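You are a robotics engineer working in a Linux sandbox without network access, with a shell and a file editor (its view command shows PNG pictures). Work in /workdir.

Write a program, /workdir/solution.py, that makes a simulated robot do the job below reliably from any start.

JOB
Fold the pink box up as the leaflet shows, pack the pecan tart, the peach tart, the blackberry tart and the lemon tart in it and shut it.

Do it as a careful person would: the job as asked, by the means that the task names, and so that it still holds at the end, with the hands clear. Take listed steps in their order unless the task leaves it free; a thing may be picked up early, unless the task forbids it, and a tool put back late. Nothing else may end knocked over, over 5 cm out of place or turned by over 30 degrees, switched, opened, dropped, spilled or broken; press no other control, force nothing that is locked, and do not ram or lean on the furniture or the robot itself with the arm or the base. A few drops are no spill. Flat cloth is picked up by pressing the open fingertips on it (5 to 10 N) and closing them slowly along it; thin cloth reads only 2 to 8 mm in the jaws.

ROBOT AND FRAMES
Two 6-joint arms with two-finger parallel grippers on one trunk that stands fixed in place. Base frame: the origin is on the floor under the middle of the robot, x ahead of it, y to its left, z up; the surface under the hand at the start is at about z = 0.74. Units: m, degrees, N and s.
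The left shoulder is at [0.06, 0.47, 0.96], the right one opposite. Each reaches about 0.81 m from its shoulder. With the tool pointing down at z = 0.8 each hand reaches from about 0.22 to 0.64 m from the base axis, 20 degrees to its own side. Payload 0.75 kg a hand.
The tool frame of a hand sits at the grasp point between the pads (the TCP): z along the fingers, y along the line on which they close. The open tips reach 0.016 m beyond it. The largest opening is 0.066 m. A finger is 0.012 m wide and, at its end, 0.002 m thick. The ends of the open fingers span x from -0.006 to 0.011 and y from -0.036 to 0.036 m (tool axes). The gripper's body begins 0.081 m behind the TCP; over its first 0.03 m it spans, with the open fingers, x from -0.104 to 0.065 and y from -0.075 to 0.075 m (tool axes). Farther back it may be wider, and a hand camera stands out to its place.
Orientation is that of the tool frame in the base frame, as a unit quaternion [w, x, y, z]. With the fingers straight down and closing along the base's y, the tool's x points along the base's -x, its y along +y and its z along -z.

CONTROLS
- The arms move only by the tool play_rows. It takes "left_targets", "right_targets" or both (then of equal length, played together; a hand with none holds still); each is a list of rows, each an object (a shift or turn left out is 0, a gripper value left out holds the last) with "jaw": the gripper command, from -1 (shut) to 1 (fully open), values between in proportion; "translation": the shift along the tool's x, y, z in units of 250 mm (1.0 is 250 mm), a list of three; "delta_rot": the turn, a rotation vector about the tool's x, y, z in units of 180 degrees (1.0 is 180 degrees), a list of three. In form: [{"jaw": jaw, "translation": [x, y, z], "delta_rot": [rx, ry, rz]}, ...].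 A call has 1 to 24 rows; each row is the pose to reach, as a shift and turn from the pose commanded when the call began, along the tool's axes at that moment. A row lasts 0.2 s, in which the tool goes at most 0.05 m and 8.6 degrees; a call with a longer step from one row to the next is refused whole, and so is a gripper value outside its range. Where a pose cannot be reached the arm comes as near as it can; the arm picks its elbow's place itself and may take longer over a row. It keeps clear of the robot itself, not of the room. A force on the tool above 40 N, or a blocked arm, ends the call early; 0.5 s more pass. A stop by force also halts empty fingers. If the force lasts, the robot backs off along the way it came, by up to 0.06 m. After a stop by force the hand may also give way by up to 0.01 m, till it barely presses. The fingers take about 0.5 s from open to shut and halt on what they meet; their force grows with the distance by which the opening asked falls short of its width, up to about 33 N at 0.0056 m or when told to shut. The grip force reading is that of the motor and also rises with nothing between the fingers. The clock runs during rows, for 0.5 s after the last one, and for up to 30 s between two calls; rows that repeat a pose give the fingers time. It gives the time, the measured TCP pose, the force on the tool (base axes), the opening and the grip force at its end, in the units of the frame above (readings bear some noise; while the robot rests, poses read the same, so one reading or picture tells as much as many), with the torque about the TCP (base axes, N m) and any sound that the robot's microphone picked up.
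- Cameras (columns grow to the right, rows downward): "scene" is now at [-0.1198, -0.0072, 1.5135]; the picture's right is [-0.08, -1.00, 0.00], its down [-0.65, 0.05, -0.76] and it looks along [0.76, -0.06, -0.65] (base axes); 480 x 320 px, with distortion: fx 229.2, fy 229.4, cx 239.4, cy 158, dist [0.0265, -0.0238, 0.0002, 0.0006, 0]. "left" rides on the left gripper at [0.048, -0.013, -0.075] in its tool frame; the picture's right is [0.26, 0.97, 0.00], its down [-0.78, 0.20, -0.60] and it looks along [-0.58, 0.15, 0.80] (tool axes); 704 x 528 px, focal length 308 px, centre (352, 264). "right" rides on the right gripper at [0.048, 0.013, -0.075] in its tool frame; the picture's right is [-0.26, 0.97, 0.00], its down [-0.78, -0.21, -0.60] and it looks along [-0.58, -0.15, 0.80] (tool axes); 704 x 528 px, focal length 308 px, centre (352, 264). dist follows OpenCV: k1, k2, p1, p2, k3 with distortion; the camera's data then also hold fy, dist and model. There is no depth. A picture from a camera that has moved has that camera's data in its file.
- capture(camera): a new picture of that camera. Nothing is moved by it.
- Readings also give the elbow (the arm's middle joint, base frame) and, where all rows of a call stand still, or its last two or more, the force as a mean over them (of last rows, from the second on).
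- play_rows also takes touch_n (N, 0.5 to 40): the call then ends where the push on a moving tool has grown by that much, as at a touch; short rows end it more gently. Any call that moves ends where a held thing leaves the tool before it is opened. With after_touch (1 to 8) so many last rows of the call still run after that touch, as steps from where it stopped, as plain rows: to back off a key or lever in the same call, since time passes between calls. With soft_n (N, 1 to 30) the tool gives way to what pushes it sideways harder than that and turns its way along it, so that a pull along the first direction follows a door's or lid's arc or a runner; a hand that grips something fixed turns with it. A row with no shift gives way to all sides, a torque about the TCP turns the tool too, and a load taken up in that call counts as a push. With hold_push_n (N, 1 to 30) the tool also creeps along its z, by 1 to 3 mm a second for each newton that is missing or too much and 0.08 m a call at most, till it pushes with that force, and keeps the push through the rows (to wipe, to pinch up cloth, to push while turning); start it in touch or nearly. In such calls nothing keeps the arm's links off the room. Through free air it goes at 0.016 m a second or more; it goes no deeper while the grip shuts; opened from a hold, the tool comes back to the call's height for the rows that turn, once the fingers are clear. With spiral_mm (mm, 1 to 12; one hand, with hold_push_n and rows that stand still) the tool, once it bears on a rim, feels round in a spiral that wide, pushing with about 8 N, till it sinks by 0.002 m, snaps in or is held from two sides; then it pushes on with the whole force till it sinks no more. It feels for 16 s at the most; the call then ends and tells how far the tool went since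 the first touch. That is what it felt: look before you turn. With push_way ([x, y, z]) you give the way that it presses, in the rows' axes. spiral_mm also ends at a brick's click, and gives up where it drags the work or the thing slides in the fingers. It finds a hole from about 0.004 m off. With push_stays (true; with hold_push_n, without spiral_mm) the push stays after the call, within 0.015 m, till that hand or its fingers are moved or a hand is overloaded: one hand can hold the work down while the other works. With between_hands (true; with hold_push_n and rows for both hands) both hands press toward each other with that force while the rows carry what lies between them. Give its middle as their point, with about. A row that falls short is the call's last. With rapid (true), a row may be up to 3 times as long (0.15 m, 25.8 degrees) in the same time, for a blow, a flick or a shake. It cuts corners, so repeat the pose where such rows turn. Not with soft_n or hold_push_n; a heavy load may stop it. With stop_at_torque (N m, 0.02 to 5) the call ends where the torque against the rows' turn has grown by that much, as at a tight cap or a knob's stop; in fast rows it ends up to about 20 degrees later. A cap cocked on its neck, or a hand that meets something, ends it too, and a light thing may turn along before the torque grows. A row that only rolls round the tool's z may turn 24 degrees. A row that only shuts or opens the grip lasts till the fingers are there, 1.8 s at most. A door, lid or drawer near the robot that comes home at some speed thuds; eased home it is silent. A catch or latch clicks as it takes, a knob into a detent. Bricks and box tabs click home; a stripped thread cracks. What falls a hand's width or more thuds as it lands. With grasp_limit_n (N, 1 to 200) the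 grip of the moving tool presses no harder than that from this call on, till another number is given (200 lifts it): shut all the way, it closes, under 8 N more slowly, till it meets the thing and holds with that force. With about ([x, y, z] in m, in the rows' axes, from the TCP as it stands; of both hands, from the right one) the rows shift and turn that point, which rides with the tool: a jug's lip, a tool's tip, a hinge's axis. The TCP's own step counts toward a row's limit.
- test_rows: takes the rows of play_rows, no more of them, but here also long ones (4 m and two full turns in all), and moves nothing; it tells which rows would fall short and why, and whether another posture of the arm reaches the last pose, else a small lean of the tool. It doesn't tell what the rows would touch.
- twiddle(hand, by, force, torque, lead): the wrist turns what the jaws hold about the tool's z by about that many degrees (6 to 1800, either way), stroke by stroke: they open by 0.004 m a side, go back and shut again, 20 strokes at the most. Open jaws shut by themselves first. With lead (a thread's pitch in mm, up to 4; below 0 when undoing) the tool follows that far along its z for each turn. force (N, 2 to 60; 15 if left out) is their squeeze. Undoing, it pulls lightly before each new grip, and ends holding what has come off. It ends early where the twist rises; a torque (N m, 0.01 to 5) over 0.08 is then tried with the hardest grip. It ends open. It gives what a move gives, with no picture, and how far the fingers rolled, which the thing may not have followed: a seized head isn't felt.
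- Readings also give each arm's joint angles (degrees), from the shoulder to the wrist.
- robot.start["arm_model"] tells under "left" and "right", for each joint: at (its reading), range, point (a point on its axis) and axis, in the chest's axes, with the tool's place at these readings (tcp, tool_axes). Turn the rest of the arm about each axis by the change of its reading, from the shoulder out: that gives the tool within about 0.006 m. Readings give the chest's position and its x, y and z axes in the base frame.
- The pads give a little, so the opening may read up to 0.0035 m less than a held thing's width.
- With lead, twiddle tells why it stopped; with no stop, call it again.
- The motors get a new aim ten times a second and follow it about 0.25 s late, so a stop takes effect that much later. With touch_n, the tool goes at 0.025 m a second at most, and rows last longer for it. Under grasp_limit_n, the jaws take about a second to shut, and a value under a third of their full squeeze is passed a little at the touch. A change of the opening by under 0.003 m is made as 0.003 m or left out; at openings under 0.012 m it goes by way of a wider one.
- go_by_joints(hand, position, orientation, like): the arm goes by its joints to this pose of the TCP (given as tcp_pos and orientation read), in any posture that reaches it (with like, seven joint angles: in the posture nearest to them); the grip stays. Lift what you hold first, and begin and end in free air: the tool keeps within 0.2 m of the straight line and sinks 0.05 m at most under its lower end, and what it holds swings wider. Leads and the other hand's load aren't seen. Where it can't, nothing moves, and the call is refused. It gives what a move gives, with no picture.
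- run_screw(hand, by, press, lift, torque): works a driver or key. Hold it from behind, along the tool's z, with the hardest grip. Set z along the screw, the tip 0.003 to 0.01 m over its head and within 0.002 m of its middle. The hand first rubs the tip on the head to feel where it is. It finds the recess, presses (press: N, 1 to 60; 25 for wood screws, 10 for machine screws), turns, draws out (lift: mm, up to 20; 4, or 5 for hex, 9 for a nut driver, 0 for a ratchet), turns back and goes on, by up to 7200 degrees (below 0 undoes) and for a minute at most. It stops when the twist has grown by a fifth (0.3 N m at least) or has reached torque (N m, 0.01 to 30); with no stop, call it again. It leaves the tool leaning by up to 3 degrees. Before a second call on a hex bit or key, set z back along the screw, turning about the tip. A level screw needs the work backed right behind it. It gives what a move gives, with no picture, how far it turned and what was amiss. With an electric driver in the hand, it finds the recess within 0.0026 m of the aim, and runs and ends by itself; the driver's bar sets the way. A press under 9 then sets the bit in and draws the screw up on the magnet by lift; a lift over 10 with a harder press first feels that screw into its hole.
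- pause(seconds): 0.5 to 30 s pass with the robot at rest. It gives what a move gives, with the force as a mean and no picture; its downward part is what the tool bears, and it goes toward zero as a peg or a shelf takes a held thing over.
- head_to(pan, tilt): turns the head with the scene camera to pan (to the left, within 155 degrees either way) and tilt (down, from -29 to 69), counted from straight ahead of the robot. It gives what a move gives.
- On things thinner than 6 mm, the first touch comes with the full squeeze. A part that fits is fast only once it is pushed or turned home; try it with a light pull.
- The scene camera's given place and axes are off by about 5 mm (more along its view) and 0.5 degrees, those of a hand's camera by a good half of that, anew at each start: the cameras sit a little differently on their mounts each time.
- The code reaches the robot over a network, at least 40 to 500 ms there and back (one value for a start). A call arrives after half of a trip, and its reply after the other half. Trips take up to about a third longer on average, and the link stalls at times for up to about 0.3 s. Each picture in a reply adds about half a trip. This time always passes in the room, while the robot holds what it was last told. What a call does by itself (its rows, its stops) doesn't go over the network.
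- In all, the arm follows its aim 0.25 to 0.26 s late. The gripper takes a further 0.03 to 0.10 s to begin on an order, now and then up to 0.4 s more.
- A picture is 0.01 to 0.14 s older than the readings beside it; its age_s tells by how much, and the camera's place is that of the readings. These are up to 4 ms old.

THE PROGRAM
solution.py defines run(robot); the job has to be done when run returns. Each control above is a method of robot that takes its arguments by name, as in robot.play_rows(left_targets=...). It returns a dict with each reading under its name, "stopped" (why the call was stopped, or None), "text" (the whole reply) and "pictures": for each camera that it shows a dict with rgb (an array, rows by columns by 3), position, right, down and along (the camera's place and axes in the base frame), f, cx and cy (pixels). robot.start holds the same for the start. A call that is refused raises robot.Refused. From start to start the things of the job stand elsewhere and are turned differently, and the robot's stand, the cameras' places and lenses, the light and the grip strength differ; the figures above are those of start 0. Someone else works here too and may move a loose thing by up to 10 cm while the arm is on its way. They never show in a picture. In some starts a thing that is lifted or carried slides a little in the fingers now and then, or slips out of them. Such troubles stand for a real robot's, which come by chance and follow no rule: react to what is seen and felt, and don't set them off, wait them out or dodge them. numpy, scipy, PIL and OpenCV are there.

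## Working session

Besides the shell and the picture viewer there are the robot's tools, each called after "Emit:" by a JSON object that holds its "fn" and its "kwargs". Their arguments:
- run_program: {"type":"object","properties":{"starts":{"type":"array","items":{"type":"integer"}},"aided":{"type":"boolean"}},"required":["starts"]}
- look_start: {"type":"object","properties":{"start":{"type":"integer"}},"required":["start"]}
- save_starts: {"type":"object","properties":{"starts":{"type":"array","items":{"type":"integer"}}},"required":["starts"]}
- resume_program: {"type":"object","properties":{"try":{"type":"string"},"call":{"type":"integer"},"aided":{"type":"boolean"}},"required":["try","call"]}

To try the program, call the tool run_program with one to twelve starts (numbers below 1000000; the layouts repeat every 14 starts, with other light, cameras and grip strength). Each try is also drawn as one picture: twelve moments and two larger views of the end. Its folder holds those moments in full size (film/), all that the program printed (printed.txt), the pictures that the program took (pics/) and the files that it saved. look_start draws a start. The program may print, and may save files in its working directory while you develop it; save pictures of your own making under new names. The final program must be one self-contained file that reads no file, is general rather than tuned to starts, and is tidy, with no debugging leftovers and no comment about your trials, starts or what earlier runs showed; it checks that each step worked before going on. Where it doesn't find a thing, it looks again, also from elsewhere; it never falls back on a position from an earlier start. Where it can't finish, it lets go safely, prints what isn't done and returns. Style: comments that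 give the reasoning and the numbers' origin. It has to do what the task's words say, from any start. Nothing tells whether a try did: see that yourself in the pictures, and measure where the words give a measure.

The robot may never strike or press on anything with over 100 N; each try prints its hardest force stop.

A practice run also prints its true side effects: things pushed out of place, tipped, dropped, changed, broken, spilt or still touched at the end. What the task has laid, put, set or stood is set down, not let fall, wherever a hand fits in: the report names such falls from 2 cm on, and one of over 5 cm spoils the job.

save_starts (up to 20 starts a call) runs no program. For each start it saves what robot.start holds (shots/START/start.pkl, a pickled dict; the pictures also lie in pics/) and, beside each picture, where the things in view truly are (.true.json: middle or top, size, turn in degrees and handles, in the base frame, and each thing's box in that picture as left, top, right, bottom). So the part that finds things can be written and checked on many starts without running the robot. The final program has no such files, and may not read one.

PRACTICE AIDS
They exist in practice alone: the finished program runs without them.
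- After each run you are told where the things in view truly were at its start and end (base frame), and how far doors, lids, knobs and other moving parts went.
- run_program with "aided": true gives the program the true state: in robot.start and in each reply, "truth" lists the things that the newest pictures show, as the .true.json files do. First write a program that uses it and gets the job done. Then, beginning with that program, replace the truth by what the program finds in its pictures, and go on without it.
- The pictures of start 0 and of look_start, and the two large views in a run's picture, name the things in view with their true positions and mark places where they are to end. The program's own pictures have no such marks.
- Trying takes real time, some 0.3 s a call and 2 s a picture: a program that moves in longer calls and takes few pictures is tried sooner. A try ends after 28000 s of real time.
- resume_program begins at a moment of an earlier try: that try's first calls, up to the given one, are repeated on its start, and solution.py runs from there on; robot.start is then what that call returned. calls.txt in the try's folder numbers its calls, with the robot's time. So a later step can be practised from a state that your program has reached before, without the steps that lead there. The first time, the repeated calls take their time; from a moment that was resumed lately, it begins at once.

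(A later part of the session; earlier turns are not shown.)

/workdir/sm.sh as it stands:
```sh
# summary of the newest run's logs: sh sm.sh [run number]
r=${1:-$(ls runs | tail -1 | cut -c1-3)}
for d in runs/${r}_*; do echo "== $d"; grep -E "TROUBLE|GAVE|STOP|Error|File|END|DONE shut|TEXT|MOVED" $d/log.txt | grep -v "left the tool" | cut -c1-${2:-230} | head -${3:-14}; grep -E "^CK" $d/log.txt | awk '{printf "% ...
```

```bash
cd /workdir && sh sm.sh "" 150
```

```text
== runs/086_start15
   STOP 66 stopped in row 2 (left hand): the force on the tool passed its limit at 40 N (the readings are from after the stop); the commanded pose is 
MOVED #214 turn in the front ears : the box keeps moving away @ turn_in_front_ears hold_side grip approach
   TEXT 265 heard: click, click
   STOP 532 stopped in row 13 (left hand): the force on the tool passed its limit at 40 N (the readings are from after the stop); the commanded pose i
TROUBLE #532 shut the lid : the arm was stopped: stopped in row 13 (left hand): the force on the tool passed its limit at 40 N (the readings are from 
#569 DONE shut the lid  (420.0 -32.0 1.0) S+=90 S-=90 BE+=89 FW=90 WT=81 IW=98 LID=92 W+=90 W-=92 FL=87
#571 END  (420.0 -32.0 1.0) FW=90 WT=81 IW=98 FL=87
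0:25 1:184 2:228 3:267 4:281 5:294 6:429 7:442 8:521 9:569 
== runs/086_start17
   TEXT 215 heard: click, click
   STOP 293 stopped in row 3 (left hand): the force on the tool passed its limit at 40 N (the readings are from after the stop); the commanded pose is
#509 DONE shut the lid  (422.0 -38.0 1.0) S+=90 FE+=90 FE-=90 FW=90 WT=81 IW=98 LID=92 W+=88 W-=88 FL=88
#511 END  (422.0 -38.0 1.0) FW=90 WT=81 IW=98 FL=88
0:23 1:137 2:177 3:217 4:234 5:248 6:383 7:398 8:486 9:509 
== runs/086_start19
   TEXT 242 heard: click, click
#509 DONE shut the lid  (419.0 -39.0 1.0) S+=90 FE+=90 FE-=90 FW=90 WT=81 IW=98 LID=93 W+=91 W-=90 FL=87
#511 END  (419.0 -39.0 1.0) FW=90 WT=81 IW=98 FL=87
0:24 1:152 2:194 3:244 4:258 5:272 6:392 7:406 8:487 9:509 
== runs/086_start20
MOVED #83 raise the sides : the box keeps moving away @ raise_sides prise straddle drag approach
   TEXT 240 heard: click, click
#502 DONE shut the lid  (425.0 -41.0 1.0) S+=90 FE+=90 FE-=90 FW=90 WT=79 IW=100 LID=93 W+=89 W-=90 FL=87
#504 END  (425.0 -41.0 1.0) FW=90 WT=79 IW=100 FL=87
0:25 1:162 2:201 3:242 4:257 5:271 6:387 7:401 8:476 9:502 
== runs/086_start23
   TEXT 245 heard: click, click
   STOP 502 stopped in row 8 (left hand): the force on the tool passed its limit at 40 N (the readings are from after the stop); the commanded pose is
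TROUBLE #502 shut the lid : the arm was stopped: stopped in row 8 (left hand): the force on the tool passed its limit at 40 N (the readings are from a
   STOP 526 stopped in row 10 (left hand): the force on the tool passed its limit at 40 N (the readings are from after the stop); the commanded pose i
TROUBLE #526 shut the lid : the arm was stopped: stopped in row 10 (left hand): the force on the tool passed its limit at 40 N (the readings are from 
   STOP 552 stopped in row 11 (left hand): the force on the tool passed its limit at 40 N (the readings are from after the stop); the commanded pose i
TROUBLE #552 shut the lid : the arm was stopped: stopped in row 11 (left hand): the force on the tool passed its limit at 40 N (the readings are from 
   STOP 578 stopped in row 10 (left hand): the force on the tool passed its limit at 40 N (the readings are from after the stop); the commanded pose i
TROUBLE #578 shut the lid : the arm was stopped: stopped in row 10 (left hand): the force on the tool passed its limit at 40 N (the readings are from 
GAVE UP shut the lid
0:23 1:171 2:209 3:247 4:264 5:278 6:399 7:412 8:488 
== runs/086_start24
   TEXT 235 heard: click, click
#504 DONE shut the lid  (421.0 -39.0 1.0) S+=90 FE+=90 FE-=90 FW=90 WT=81 IW=98 LID=94 W+=88 W-=90 FL=86
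#506 END  (421.0 -39.0 1.0) FW=90 WT=81 IW=98 FL=86
0:24 1:155 2:196 3:237 4:252 5:265 6:384 7:399 8:481 9:504 
== runs/086_start25
TROUBLE #13 find the things : the box is not where it was seen @ get_bearings calibrate survey
TROUBLE #28 find the things : the box is not where it was seen @ get_bearings calibrate survey
TROUBLE #43 find the things : the box is not where it was seen @ get_bearings calibrate survey
TROUBLE #56 find the things : the box is not where it was seen @ get_bearings calibrate survey
GAVE UP find the things
```

```bash
cd /workdir && wc -l p*.py dev2.py dbgv.py && ls -d 08*
```

```text
   425 p1_core.py
   103 p3_box.py
   310 p4_vis.py
   115 p4b_scene.py
    61 p4c_tarts.py
   263 p5_eyes.py
   785 p6_steps.py
    18 pl.py
    96 dev2.py
    21 dbgv.py
  2197 totalls: cannot access '08*': No such file or directory
```

```bash
cd /workdir && cat p6_steps.py
```

```text
# ---------------------------------------------------------------- folding

# At this tilt the outer fingertip grazes the table when the inner one is on the 3 mm card.
LEVEL = -2.4
SIDES, WINGS = ["side+", "side-"], ["wing+", "wing-"]
# Places for the floor's middle: where the left hand reaches all flaps, where both hands reach the
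# box, and where the right hand reaches into all of it.
ONE_HAND, TWO_HANDS, PACKING = (0.43, 0.21), (0.43, 0.04), (0.42, -0.04)
RELEASE = 0.058                                # an opening that clears a tart's rim by 3.5 mm a side
GRIPPED = 0.034                                # jaws on a tart's cup read 41 to 45 mm
RAISED = 40                                    # from here on a pad slides on a flap's edge
RAKE_TILT = 28                                 # so far the hand can rock with the opposite flap upright
UPRIGHT = 86                                   # a side wall whose ears swing clear of the floor


# The stroke for the front wall: the inner fingertip's y and z (mm, box axes), the hand's lean
# toward the front (degrees) and the jaws' span (mm). It scoops up the inner wall's edge, goes
# round the front wall's crease and ends with the inner wall level over the box.
FRONT_UP = [(-205, 40, 30, 0), (-200, 5, 30, 0), (-185, 5, 30, 0), (-183, 16, 30, 0),
            (-179, 26, 30, 0), (-171, 36, 30, 0), (-158, 47, 30, 0), (-142, 61, 30, 0), (-124, 75, 30, 20),
            (-103, 83, 30, 45), (-81, 86, 30, 66), (-60, 83, 30, 66), (-43, 77, 30, 66), (-38, 67, 25, 66),
            (-37, 58, 20, 66), (-37, 52, 15, 64)]
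# Then round the inner wall's crease, 41 mm from it, while the outer finger backs the front wall.
FRONT_DOWN = [(-34, 53, 10, 49), (-35, 43, 3, 48), (-38, 35, 0, 45), (-42, 28, -2, 41), (-47, 22, -4, 36),
              (-53, 17, -5, 30), (-57, 12, -5, 26)]
# The fingertip's y, z and lean for shutting. As a stop for the box the hand leans out of the flap's
# way. Then, with its far side upright, it pushes the flap in. It goes level, since a push from above
# would only lower the lid, and 10 mm over the wall, since the flap presses it down by 5.
TUCK = [(-83, 42, 50), (-115, 60, 50), (-115, 64, 25), (-70, 64, 25)]


def set_angle(most):
    """Where a crease comes to rest after being bent to most degrees."""
    return max(0.6 * (most - 10), 0)


def bend_for(rest):
    return rest / 0.6 + 10


def leaning(way, lean, roll):
    """A hand whose body leans by lean degrees toward way; at roll 0 its fingers close along way."""
    return hand_axes(-sin(lean) * way - cos(lean) * Z, way) @ turn(Z, roll)


def against(point, normal, R, depth=0.0):
    """Where the tip is when the last depth of the shut fingers touches the plane through point."""
    return point - normal * (finger_points(0, (0, depth)) @ R.T @ normal).min()


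def backed(pose, distance):
    return pose[0] - distance * pose[1][:, 2], pose[1]


def distance(box, other):
    """How far the floor's corners lie apart in two places of the box."""
    return max(np.linalg.norm(box.point(x, y, 0) - other.point(x, y, 0)) for x, y in PANELS["floor"][1])


class Job:
    def __init__(self, robot):
        self.rig = Rig(robot)
        self.eyes = Eyes(self.rig)
        self.left, self.right = self.rig.arms

    @property
    def box(self):
        return self.eyes.box

    def expect(self, angles):
        self.eyes.box = self.box.folded(angles)

    def plan(self, arms, path, other=None, things=None):
        """Picks arm, camera side and lean about the closing line for the poses path(twist)."""
        options = []
        for rank, arm in enumerate(arms):
            for flip in (0, 180):
                for lean in range(-30, 31, 5):
                    twist = turn(Z, flip) @ turn(Y, lean)
                    poses = path(twist)
                    q = arm.ik(*poses[0])
                    if q is not None:
                        cost = 0.2 * abs(lean) + 3 * rank + 0.3 * abs(q[5] - arm.q[5])
                        options.append((cost, arm, poses, (arm, twist)))
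        return self.rig.choose(options, other and other.outline(other.q), things)

    def pressed(self, name, share=1.0):
        """The box when a finger beside this flap has taken it that share of the way down to the table.

        Once the back wall is creased the lid stands off the table. Pressed down, it makes the
        light box rear up behind it, which does no harm.
        """
        return self.box.folded({crease: (1 - share) * self.box.angle[crease] for crease in ("back wall", "lid")
                                if name not in SIDES})

    def pin(self, name, offset, share=1.0):
        """Where the inner fingertip stands so that the outer one clears the flap's edge by 4.5 mm."""
        middle, out, along, up = self.pressed(name, share).crease(name)
        inset = min(OPENING - 0.0045 - self.box.edge(name)[0], reach_of(name) + 0.003 - 0.006 * (name in SIDES))
        # A wing's straight edge lies 16 mm nearer to the lid's end than its crease's middle.
        offset += 0.016 * (name in WINGS) * np.sign(along @ self.box.axes @ Y)
        return middle + offset * along + CARD / 2 * up - inset * out, out, inset

    @staticmethod
    def rocked(pin, out, twist, tilt, span, lift=0.0):
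        """The pose with the inner fingertip on pin, and the outer one raised by rocking over it."""
        R = hand_axes(sin(tilt) * out - cos(tilt) * Z, out) @ twist
        corner = TIP_HALF * abs(R[2, 0])       # a hand that leans stands on a corner of its tip
        return pin + span / 2 * (cos(tilt) * out + sin(tilt) * Z) + (lift + corner) * Z, R

    def plan_rock(self, arms, name, offset, tilts):
        """Arm and twist for rocking beside a flap by the first of the tilts that there is room for."""
        pin, out, _ = self.pin(name, offset)
        for tilt in tilts:
            envelope = ((-3, OPENING, 0.07), (-3, OPENING), (tilt / 2, 0.055), (tilt, 0.05), (tilt, 0.035))
            with suppress(Trouble):
                return *self.plan(arms, lambda twist: [self.rocked(pin, out, twist, *step) for step in envelope],
                                  things=self.eyes.things(self.pressed(name))), tilt
        raise Trouble("no way to reach the %s" % name)

    def straddle(self, arms, name, offset, tilts):
        """Brings the open hand over a flap and measures the flap from there; returns the plan for rocking."""
        creases = [name]
        for _ in range(4):
            # Folding shifts the box by some millimetres each time.
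            if name in SIDES and np.hypot(self.box.x - ONE_HAND[0], self.box.y - ONE_HAND[1]) > 0.04:
                self.drag(self.left, *ONE_HAND)
            elif name not in SIDES:
                self.carry(*TWO_HANDS, within=0.04)
            pin, out, _ = self.pin(name, offset)
            arm, twist, tilt = self.plan_rock(arms, name, offset, tilts)
            self.rig.park(self.rig.other(arm))
            self.rig.travel(arm, *self.rocked(self.pin(name, offset, 0)[0], out, twist, -3, OPENING, 0.065), OPENING)
            if not self.eyes.glance(arm, creases):
                # A flap that stands upright shows edge-on from here, so it is measured from aside.
                self.eyes.look(arm, creases)
                creases = []
            elif np.linalg.norm(self.pin(name, offset)[0] - pin) < 0.025:
                return arm, twist, tilt
        raise Trouble("the %s keeps moving away" % name)

    def touch_down(self, arm, twist, name, offset, tilt, press, squeeze):
        """Pins the card to the table beside a flap's crease; returns the way back up."""
        rig, out = self.rig, self.pin(name, offset)[1]
        stages = [(0, 0.055), (0, 0.006)] + [(share, 0.006) for share in (0.25, 0.5, 0.75, 1) if name not in SIDES]
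        ways = [Way(*self.rocked(self.pin(name, offset, share)[0], out, twist, tilt, OPENING, lift))
                for share, lift in stages]
        rig.move(arm, *ways, grasp_limit_n=squeeze)
        rig.settle(arm)
        rig.move(arm, Way(ways[-1].p - 0.006 * Z), Way(), Way(push=-press * Z), step=0.003)
        return ways[::-1]

    def pinch(self, arm, twist, most, name, offset):
        """Raises a flap that lies flat, or nearly so.

        The inner fingertip presses the card down beside the crease, and the outer pad squeezes the
        flap's edge and takes it up by friction as the hand rocks over the inner tip.
        """
        rig = self.rig
        pin, out, inset = self.pin(name, offset)
        length, rise = np.linalg.norm(self.box.edge(name)), self.box.edge(name)[1]
        # The inner tip slides under about 0.6 of the press. So the squeeze is light, and the arm
        # adds to it on the outer pad's side. A raised flap needs less, as the squeeze lifts it too.
        flat = rise < 0.006
        squeeze, push = 9 if flat else 7, -19 * Z - 1.5 * out
        retreat = self.touch_down(arm, twist, name, offset, LEVEL if flat else 0, 19, squeeze)
        # Once the edge slides on the pad, shutting jaws fold the flap right over. The lid's flap
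        # must not go past 118 degrees, which it reaches at an opening of 25 mm.
        narrowest = 0.025 if name == "flap" else 0
        least = 0.75 * (inset + length) if flat else max(0.5 * length, narrowest + 0.002)
        reached, tilt = 0, 0
        # Rock slowly at first: the outer tip can slide up to the edge only once the table
        # bears little of it, and must be there before it has risen by the card's thickness.
        rig.move(arm, *[Way(*self.rocked(pin, out, twist, lead, OPENING - 0.0045), narrowest, push)
                        for lead in np.r_[[LEVEL] * 5, np.linspace(LEVEL, 0, 12)] * flat])
        self.note("pinch", arm)
        for goal in np.linspace(0, most, 5)[1:]:
            span = rig.gap(arm)
            if span < least:                   # the edge has slid on the pad, or off it
                break
            # Rock about the inner tip where it now is.
            pin = pin + out * (out @ (rig.where(arm)[0] - pin) - span / 2 * cos(tilt))
            # Rocking can add to the press, and at a reading of 40 N the robot stops.
            push = push + max(rig.force(arm) - 24, 0) * Z
            # Half of the press's part along the tilted jaws adds to the squeeze.
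            rig.move(arm, *[Way(*self.rocked(pin, out, twist, lead, span - 0.0002 * (lead - tilt)), push=push)
                            for lead in np.linspace(tilt, goal, 5)[1:]],
                     grasp_limit_n=float(max(2, squeeze - 19 / 2 * sin(tilt))))
            self.note("t%d" % goal, arm)
            tilt, reached = goal, np.degrees(np.arcsin(rise / length)) + 1.2 * tilt
        # A crease takes its set slowly. Then the hand rocks back, still pinning the card, as the jaws open.
        span = rig.gap(arm)
        pin = pin + out * (out @ (rig.where(arm)[0] - pin) - span / 2 * cos(tilt))
        push = min(push[2] + max(rig.force(arm) - 20, 5), -5) * Z
        rig.move(arm, *[Way()] * (7 if reached > 30 and span > least else 0), Way(push=push))
        if not flat:
            reached = tilt + np.degrees(np.arccos(np.clip((span - inset * cos(tilt)) / length, -0.5, 1)))
        spans = np.linspace(span, OPENING, 8)
        rig.move(arm, *[Way(*self.rocked(pin, out, twist, lead, width), width)
                        for lead, width in zip(np.linspace(tilt, 5, 8)[1:], spans[1:])],
                 Way(push=0 * Z), *retreat)
        self.expect({name: max(self.box.angle[name], set_angle(reached))})

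    def rake(self, arm, twist, name, most, press):
        """Bends a raised flap over to most degrees, or as far toward that as the jaws' span allows.

        The inner fingertip pins the card, and the outer one goes over the crease on an arc: high
        enough for a good lever, and well below the flap's edge.
        """
        rig = self.rig
        pin, out, inset = self.pin(name, 0)
        length = reach_of(name)
        # Tilt buys lever, until the gripper's rail nears the opposite side wall or wing.
        things = self.eyes.things(self.pressed(name))
        limit = max([RAKE_TILT] + [tilt for tilt in (32, 36, 40) if rig.margin(
            arm, [self.rocked(pin, out, twist, tilt, span) for span in (0.02, 0.045)], things=things) > 11])
        ways = []
        for fold in np.r_[np.arange(30, most, 8.0), most] - 3:     # the card's thickness adds 3 degrees
            radius = min(length - 0.014, np.sqrt(OPENING ** 2 - (inset * sin(fold)) ** 2) - inset * cos(fold),
                         inset * sin(limit) / max(sin(fold - limit), 0.1))
            tip = vec(inset + radius * cos(fold), radius * sin(fold))
            tilt, span = np.degrees(np.arctan2(tip[1], tip[0])), min(np.linalg.norm(tip), OPENING)
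            # The flap's edge must stay 2 mm short of the inner pad.
            if inset * cos(tilt) + length * cos(fold + 3 - tilt) < 0.002:
                break
            ways.append(Way(*self.rocked(pin, out, twist, tilt, span), span))
            reached = fold + 3
        retreat = self.touch_down(arm, twist, name, 0, 0, press, 200)
        rig.move(arm, Way(push=-press * Z - 2 * out), *ways, *[Way()] * 10, step=0.002, turn_step=2.5)
        self.note("most %d inset %d limit %d" % (reached, inset * 1000, limit), arm)
        # The jaws act sooner than the arm does, so only a slow stroke keeps the inner tip in place.
        rig.move(arm, Way(push=-8 * Z), *ways[::-1], step=0.002)
        rig.move(arm, Way(*self.rocked(pin, out, twist, 0, OPENING), OPENING, 0 * Z), *retreat)
        self.expect({name: max(self.box.angle[name], set_angle(reached))})
        if reached > 140:
            # From 135 degrees on, a side's ears bear on the card beside it and bend back.
            self.expect(dict.fromkeys(carried_by(name)[1:], -10.0))

    def prise(self, arms, name):
        """Creases a flap that lies on the table until it stays up far enough to be raked."""
        if self.box.angle[name] > RAISED + 5:
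            return
        for offset in (0, 0.015, -0.015) * 4:
            plan = self.straddle(arms, name, offset, (42, 35, RAKE_TILT))
            if self.box.angle[name] > RAISED:
                return
            try:
                self.pinch(*plan, name, offset)
            except Stopped:
                self.let_go(plan[0])
        raise Trouble("the %s doesn't come up" % name)

    def stand_up(self, arms, name, goal):
        """Bends a raised flap over until it stays within 5 degrees of goal."""
        extra, press = 0, 17
        for _ in range(6):
            arm, twist, _ = self.straddle(arms, name, 0, [RAKE_TILT])
            before = self.box.angle[name]
            try:
                self.rake(arm, twist, name, min(bend_for(goal) + extra, 175), press)
            except Stopped:
                self.let_go(arm)
                press = max(press - 4, 9)
                continue
            self.eyes.look(arm, [name])
            if self.box.angle[name] > goal - 5:
                return
            if before > goal - 25:
< truncated lines 271-490 >
...0, "front ear-": 90})
        self.let_go(holder)

    def tip_back(self, arm, most):
        """Creases the back wall by rocking the whole box over it, while the lid stays on the table."""
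        rig, box = self.rig, self.box
        pivot, back = box.point(0, 0.0815, CARD / 2), box.axes @ Y
        turns = [turn(box.axes @ X, -angle) for angle in np.linspace(0, most, 9)]
        options = []
        for name, flip, lean, offset in product(SIDES, (0, 180), range(-40, 41, 5), (-0.02, 0, 0.02)):
            p, R = self.grip_poses(box, name, offset, turn(Z, flip) @ turn(Y, lean), 90)
            poses = [(pivot + T @ (p - pivot), T @ R) for T in turns]
            # The hand starts out leaning to the front, with its smaller camera toward the lid.
            if R[:, 0] @ back > 0:
                cost = 0.3 * abs(np.degrees(np.arcsin(R[:, 2] @ back)) - 35) + 100 * abs(offset)
                options.append((cost, arm, [backed(poses[0], 0.06), *poses], poses))
        poses = rig.choose(options)
        rig.park(rig.other(arm))
        self.grip(arm, poses[0])
        rig.move(arm, *[Way(*pose, push=-4 * Z) for pose in poses[1:]], *[Way()] * 10, turn_step=3)
        self.note("tipped", arm)
        rig.move(arm, *[Way(*pose) for pose in poses[::-1]], turn_step=3)
        self.let_go(arm)
        # The lid's weight takes the back wall some 8 degrees below its set.
        self.expect({"back wall": set_angle(most) - 8})
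        self.eyes.look(arm, ["back wall", "lid"])

    # -- packing

    def quarter(self, centre):
        """Which quarter of the box a tart fills properly; None if it is elsewhere."""
        local = ((centre - self.box.point(0, 0.002, 0)) @ self.box.axes)[:2]
        # Nearer to the middle it would crowd the others, and farther out a wing would cut into it.
        return tuple(np.sign(local)) if 0.024 < abs(local).min() and abs(local).max() < 0.04 else None

    def tart_options(self, arm, centre, leans, width, things):
        """Ways to hold a tart at centre, 13 mm over its foot, with the fingers clear of the things."""
        options = []
        for heading, lean in product(range(0, 360, 15), leans):
            R = turn(Z, heading) @ hand_axes(-Z, Y) @ turn(Y, lean)
            p = centre - 0.0055 * Z + 0.005 * R[:, 2]
            q, room = arm.ik(p, R), hand_room(things, p, R, width) / MM
            if q is not None and room > 1:
                options.append((2 * max(9 - room, 0) + 0.3 * abs(q[5]), arm, [(p + 0.07 * Z, R), (p, R)], (p, R, lean)))
        return options

    def plan_tart(self, arm, centre):
        """How to take a tart, and how to set it into a free quarter of the box."""
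        rig, eyes = self.rig, self.eyes
        things = rig.things()
        things = things[(np.linalg.norm(things - centre, axis=1) > 0.028)]
        others = [other for _, other in eyes.tarts if other is not centre]
        slots = [self.box.point(sx * spread, 0.002 + sy * spread, CRUST - TABLE - 0.001)
                 for sx, sy, spread in product((-1, 1), (-1, 1), (0.030, 0.033))
                 if (sx, sy) not in map(self.quarter, others)]
        slots = [slot for slot in slots if all(np.linalg.norm(slot - other) > 0.055 for other in others)]
        width = RELEASE if abs((centre - self.box.point(0, 0, 0)) @ self.box.axes).max() < 0.08 else OPENING
        takes = [(cost + 0.25 * abs(way[2]), *rest, way)
                 for cost, *rest, way in self.tart_options(arm, centre, range(-35, 36, 5), width, things)]
        for side in (takes, [t for t in takes if t[3][2] > 0], [t for t in takes if t[3][2] < 0]):
            with suppress(Trouble):
                take = rig.choose(side)
                # The tart can swivel between the pads, so the hand may lean a little otherwise at the end.
                puts = [(cost + 0.3 * abs(way[2] - take[2]), *rest, way) for slot in slots for cost, *rest, way
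                        in self.tart_options(arm, slot, take[2] + np.arange(-15, 16, 5), RELEASE, things)]
                return take[:2], rig.choose(puts)[:2], width
        raise Trouble("no way to get a tart into the box")

    def move_tart(self, arm, centre):
        rig, eyes = self.rig, self.eyes
        (p, R), put, width = self.plan_tart(arm, centre)
        rig.travel(arm, p + 0.07 * Z, R, width)
        # Someone may move it until the last moment, so look again twice on the way down.
        for lift in (0.07, 0.026):
            rig.move(arm, Way(p + lift * Z), Way())
            seen = [new for _, new in eyes.spot_tarts(arm, centre, 0.07) if np.linalg.norm(new - centre) < 0.008]
            if not seen:
                rig.move(arm, Way(p + 0.07 * Z))
                return
            p, centre = p + seen[0] - centre, seen[0]
        rig.settle(arm)
        rig.move(arm, Way(p), Way(), step=0.012)
        # 4 N holds a tart's weight ten times over, and dents come at 7 N.
        rig.move(arm, Way(width=0), *[Way()] * 5, grasp_limit_n=4)
        self.note("took", arm)
        eyes.tarts = [tart for tart in eyes.tarts if tart[1] is not centre]
        lead = R.T @ (rig.where(arm)[0] - p)
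        # The tart keeps its place between the pads, wherever the hand came to rest.
        p, R = put[0] + put[1] @ (lead * [1, 0, 1]), put[1]
        for _ in range(3):
            with suppress(Stopped):
                if rig.gap(arm) > GRIPPED:
                    rig.move(arm, Way(vec(*arm.pose()[0][:2], p[2] + 0.06)), step=0.012, carrying=True)
                    rig.travel(arm, p + 0.06 * Z, R, height=0.068, carrying=True)
                    self.note("over", arm)
                if rig.gap(arm) > GRIPPED:
                    rig.move(arm, Way(p + 0.026 * Z), Way(), step=0.012, carrying=True)
                    rig.settle(arm, carrying=True)
                    rig.move(arm, Way(p), Way(), step=0.006, carrying=True)
                    self.note("put", arm)
                break
        # The cup tapers, so the jaws open past its rim before they rise.
        rig.move(arm, Way(width=RELEASE), *[Way()] * 3, Way(arm.pose()[0] + 0.06 * Z), step=0.012)

    def pack(self):
        """Sets the tarts into the box in the order asked, each in a quarter of its own."""
        eyes, arm, tray = self.eyes, self.right, self.eyes.tray[0]
        self.rig.park(self.left)
        # A tart that was moved or has slipped is looked for on the sheet, on its way, and round about.
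        between = (tray + self.box.point(0, 0, 0)) / 2
        places = [tray, between] + [spot + 0.12 * way for spot in (between, tray) for way in (X, -X)] + [tray - 0.13 * Y]
        for _ in range(14):
            eyes.look(arm)
            eyes.spot_tarts(arm, self.box.point(0, 0, 0), 0.06)
            if len({self.quarter(centre) for _, centre in eyes.tarts} - {None}) == len(TARTS):
                return
            for place in places:
                if len(eyes.tarts) < len(TARTS):
                    eyes.search_tarts(arm, place)
            loose = [tart for tart in eyes.tarts if self.quarter(tart[1]) is None]
            if not loose:
                raise Trouble("a tart is nowhere to be seen")
            self.move_tart(arm, min(loose, key=lambda tart: TARTS.index(tart[0]))[1])
        raise Trouble("the tarts don't stay where they are set")

    # -- shutting

    def on_lid(self, R, wall, lid):
        """Where the shut fingers bear on the lid's outside, 50 mm from its end, at these angles."""
        back = self.box.axes @ Y
        F, t = self.box.folded({"back wall": wall, "lid": lid}).frames()["lid"]
        end = t + F @ vec(0, PANELS["lid"][1][:, 1].max(), -CARD / 2)
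        # While the lid lies flatter than the fingers' upper side, its end rests on that side.
        slope = max(wall + lid, 67)
        return against(end - 0.052 * (cos(slope) * back + sin(slope) * Z), sin(slope) * back - cos(slope) * Z, R)

    def is_shut(self):
        """A wing or a flap that had stayed outside would hold the lid 15 degrees open or more."""
        return self.box.angle["back wall"] > 82 and self.box.angle["back wall"] + self.box.angle["lid"] > 175

    def shut(self):
        """The left hand pushes the lid over, while the right one backs the box and then tucks the flap in.

        Nothing latches the lid. It is held by the flap, which springs out against the inner wall.
        """
        rig, pusher, tucker = self.rig, self.left, self.right
        rig.park(tucker)
        self.eyes.look(pusher, ["back wall", "lid"])
        if self.is_shut():
            return
        box, back = self.box, self.box.axes @ Y

        def tucker_poses(twist):
            poses = [(self.box.point(0, y * MM, z * MM), leaning(-back, lean, 0) @ twist) for y, z, lean in TUCK]
            return [(against(p, -back, R) + TIP_HALF * abs(R[2, 0]) * Z, R) for p, R in poses]

        twist = self.plan([tucker], tucker_poses)[1]
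        # The back wall has the longer lever, so it comes up first, as the wings need to pass the ears.
        angles = [(wall, max(wall - 30, 0) / 8) for wall in np.linspace(min(box.angle["back wall"], 30) - 6, 90, 8)]
        angles += [(90, lid) for lid in (20, 30, 40, 50, 60, 70, 79, 90)]
        options = []
        for lean, roll in product((42, 38, 34), (90, 270)):
            R = leaning(back, lean, roll)
            poses = [(self.on_lid(R, *pair), R) for pair in angles]
            if R[2, 0] > 0:                    # the smaller camera faces the lid
                options.append((42 - lean, pusher, poses, poses))
        *swing, ajar, home = rig.choose(options, things=np.zeros((0, 3)))

        rig.travel(pusher, swing[0][0] + 0.07 * back + 0.03 * Z, swing[0][1], 0)
        # Each hand goes by its own camera, and the two differ by some millimetres.
        self.approach(tucker, tucker_poses(twist)[1], 0, within=0.012)
        stop, aside, ready, tuck = tucker_poses(twist)
        rig.move(tucker, Way(stop[0] - 0.004 * back), Way())
        rig.settle(tucker)
        rig.move(tucker, Way(*stop), Way())
        self.eyes.lid_loose = True
        rig.move(pusher, Way(swing[0][0] + 0.02 * back), *[Way(*pose) for pose in swing], Way(), step=0.008)
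        self.note("swung", pusher)
        rig.move(tucker, Way(*aside))
        for lift in (0, 0.004, 0.008):
            rig.move(tucker, Way(ready[0] + lift * Z, ready[1], push=0 * Z), Way())
            rig.move(tucker, Way(tuck[0] + lift * Z, push=2 * back), Way(), Way(), step=0.004)
            self.note("tucked", tucker)
            tucked = (rig.where(tucker)[0] - tuck[0]) @ back > -0.005
            if tucked:
                rig.move(pusher, Way(*ajar), Way(), step=0.006)
                self.note("ajar", pusher)
                break
        rig.move(tucker, Way(push=0 * Z), Way(*backed(ready, 0.01)), Way(*backed(ready, 0.06)))
        if tucked:
            rig.move(pusher, Way(*home, push=-2 * Z), Way(push=-back - 7 * Z), *[Way()] * 5, step=0.006)
            self.note("home", pusher)
        # The finger leaves the way it came, so that a lid that springs up follows it gently.
        rig.move(pusher, Way(push=0 * Z), *[Way(*pose) for pose in swing[:4:-1]], Way(*backed(swing[5], 0.04)))
        self.expect({"back wall": 89, "lid": 92, "flap": 88, "back ear+": 90, "back ear-": 90})
        rig.park(pusher)
        self.eyes.look(tucker, distances=(0.28,) * 4)
        if not self.is_shut():
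            raise Trouble("the lid doesn't stay shut")

    # -- the steps of the job; each goes by what was last measured, so it can be taken again

    def get_bearings(self):
        for arm in self.rig.arms:
            self.rig.anchor(arm)
        self.eyes.find_things()
        self.eyes.calibrate()

    def raise_sides(self):
        arms = [self.left]
        for name in SIDES:
            self.prise(arms, name)
        for name in SIDES:
            if self.box.angle[name] < 81:
                self.stand_up(arms, name, 86)

    def turn_in_front_ears(self):
        self.carry(*TWO_HANDS)
        for sign in "-+":
            if self.box.angle["front ear" + sign] < 78:
                self.rig.park(self.right)
                self.hold_side(self.left, "side" + sign)
                self.turn_in_ear(self.right, "front ear" + sign, 86)
                self.let_go(self.left)

    def lock_front(self):
        self.turn_in_front_ears()
        self.roll_front(self.right, self.left)

    def turn_in_back_ears(self):
        for sign in "+-":
            if self.box.angle["back ear" + sign] < 80:
                self.turn_in_ear(self.left, "back ear" + sign, 88)
        self.let_go(self.right)

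    def raise_back(self):
        self.carry(*TWO_HANDS)
        self.tip_back(self.left, 88)

    def fold_lid_flaps(self):
        arms = [self.left]
        for name in WINGS:
            self.prise(arms, name)
        for _ in range(4):
            # A wing finds its way past the side wall only from 85 degrees on. The flap is
            # left well short of square, so that it will press on the inner wall.
            for name in WINGS:
                if self.box.angle[name] < 87:
                    self.stand_up(arms, name, 92)
            self.prise(arms, "flap")
            if self.box.angle["flap"] < 58:
                self.stand_up(arms, "flap", 65)
            self.eyes.look(self.left, WINGS)
            if min(self.box.angle[name] for name in WINGS) >= 87:
                return
        raise Trouble("the wings don't stay up")

    def prop_lid(self):
        """Leaves the lid standing off the table, so that a finger can get behind it."""
        if self.box.angle["back wall"] < 18:
            self.carry(*TWO_HANDS)
            self.tip_back(self.left, 70)
        self.rig.park(self.left)
        self.eyes.tarts = []
        self.eyes.search_tarts(self.right, self.eyes.tray[0])
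        self.carry(*PACKING)

    def recover(self):
        """Frees both hands, and measures the box afresh."""
        self.withdraw()
        if self.eyes.slack[self.left] is FINE_SLACK:
            self.eyes.review(self.left)

    def withdraw(self):
        for arm in self.rig.arms:
            with suppress(Trouble):
                if arm.pose()[0][2] < TABLE + 0.12:
                    self.let_go(arm)
        for arm in self.rig.arms:
            with suppress(Trouble):
                self.rig.park(arm)

    def steps(self):
        return [("find the things", self.get_bearings),
                ("raise the sides", self.raise_sides),
                ("turn in the front ears", self.turn_in_front_ears),
                ("lock the front wall", self.lock_front),
                ("turn in the back ears", self.turn_in_back_ears),
                ("raise the back wall", self.raise_back),
                ("fold the lid's wings and flap", self.fold_lid_flaps),
                ("set the box ready for packing", self.prop_lid),
                ("pack the tarts", self.pack),
                ("shut the lid", self.shut)]

    def note(self, *words):
        pass
```

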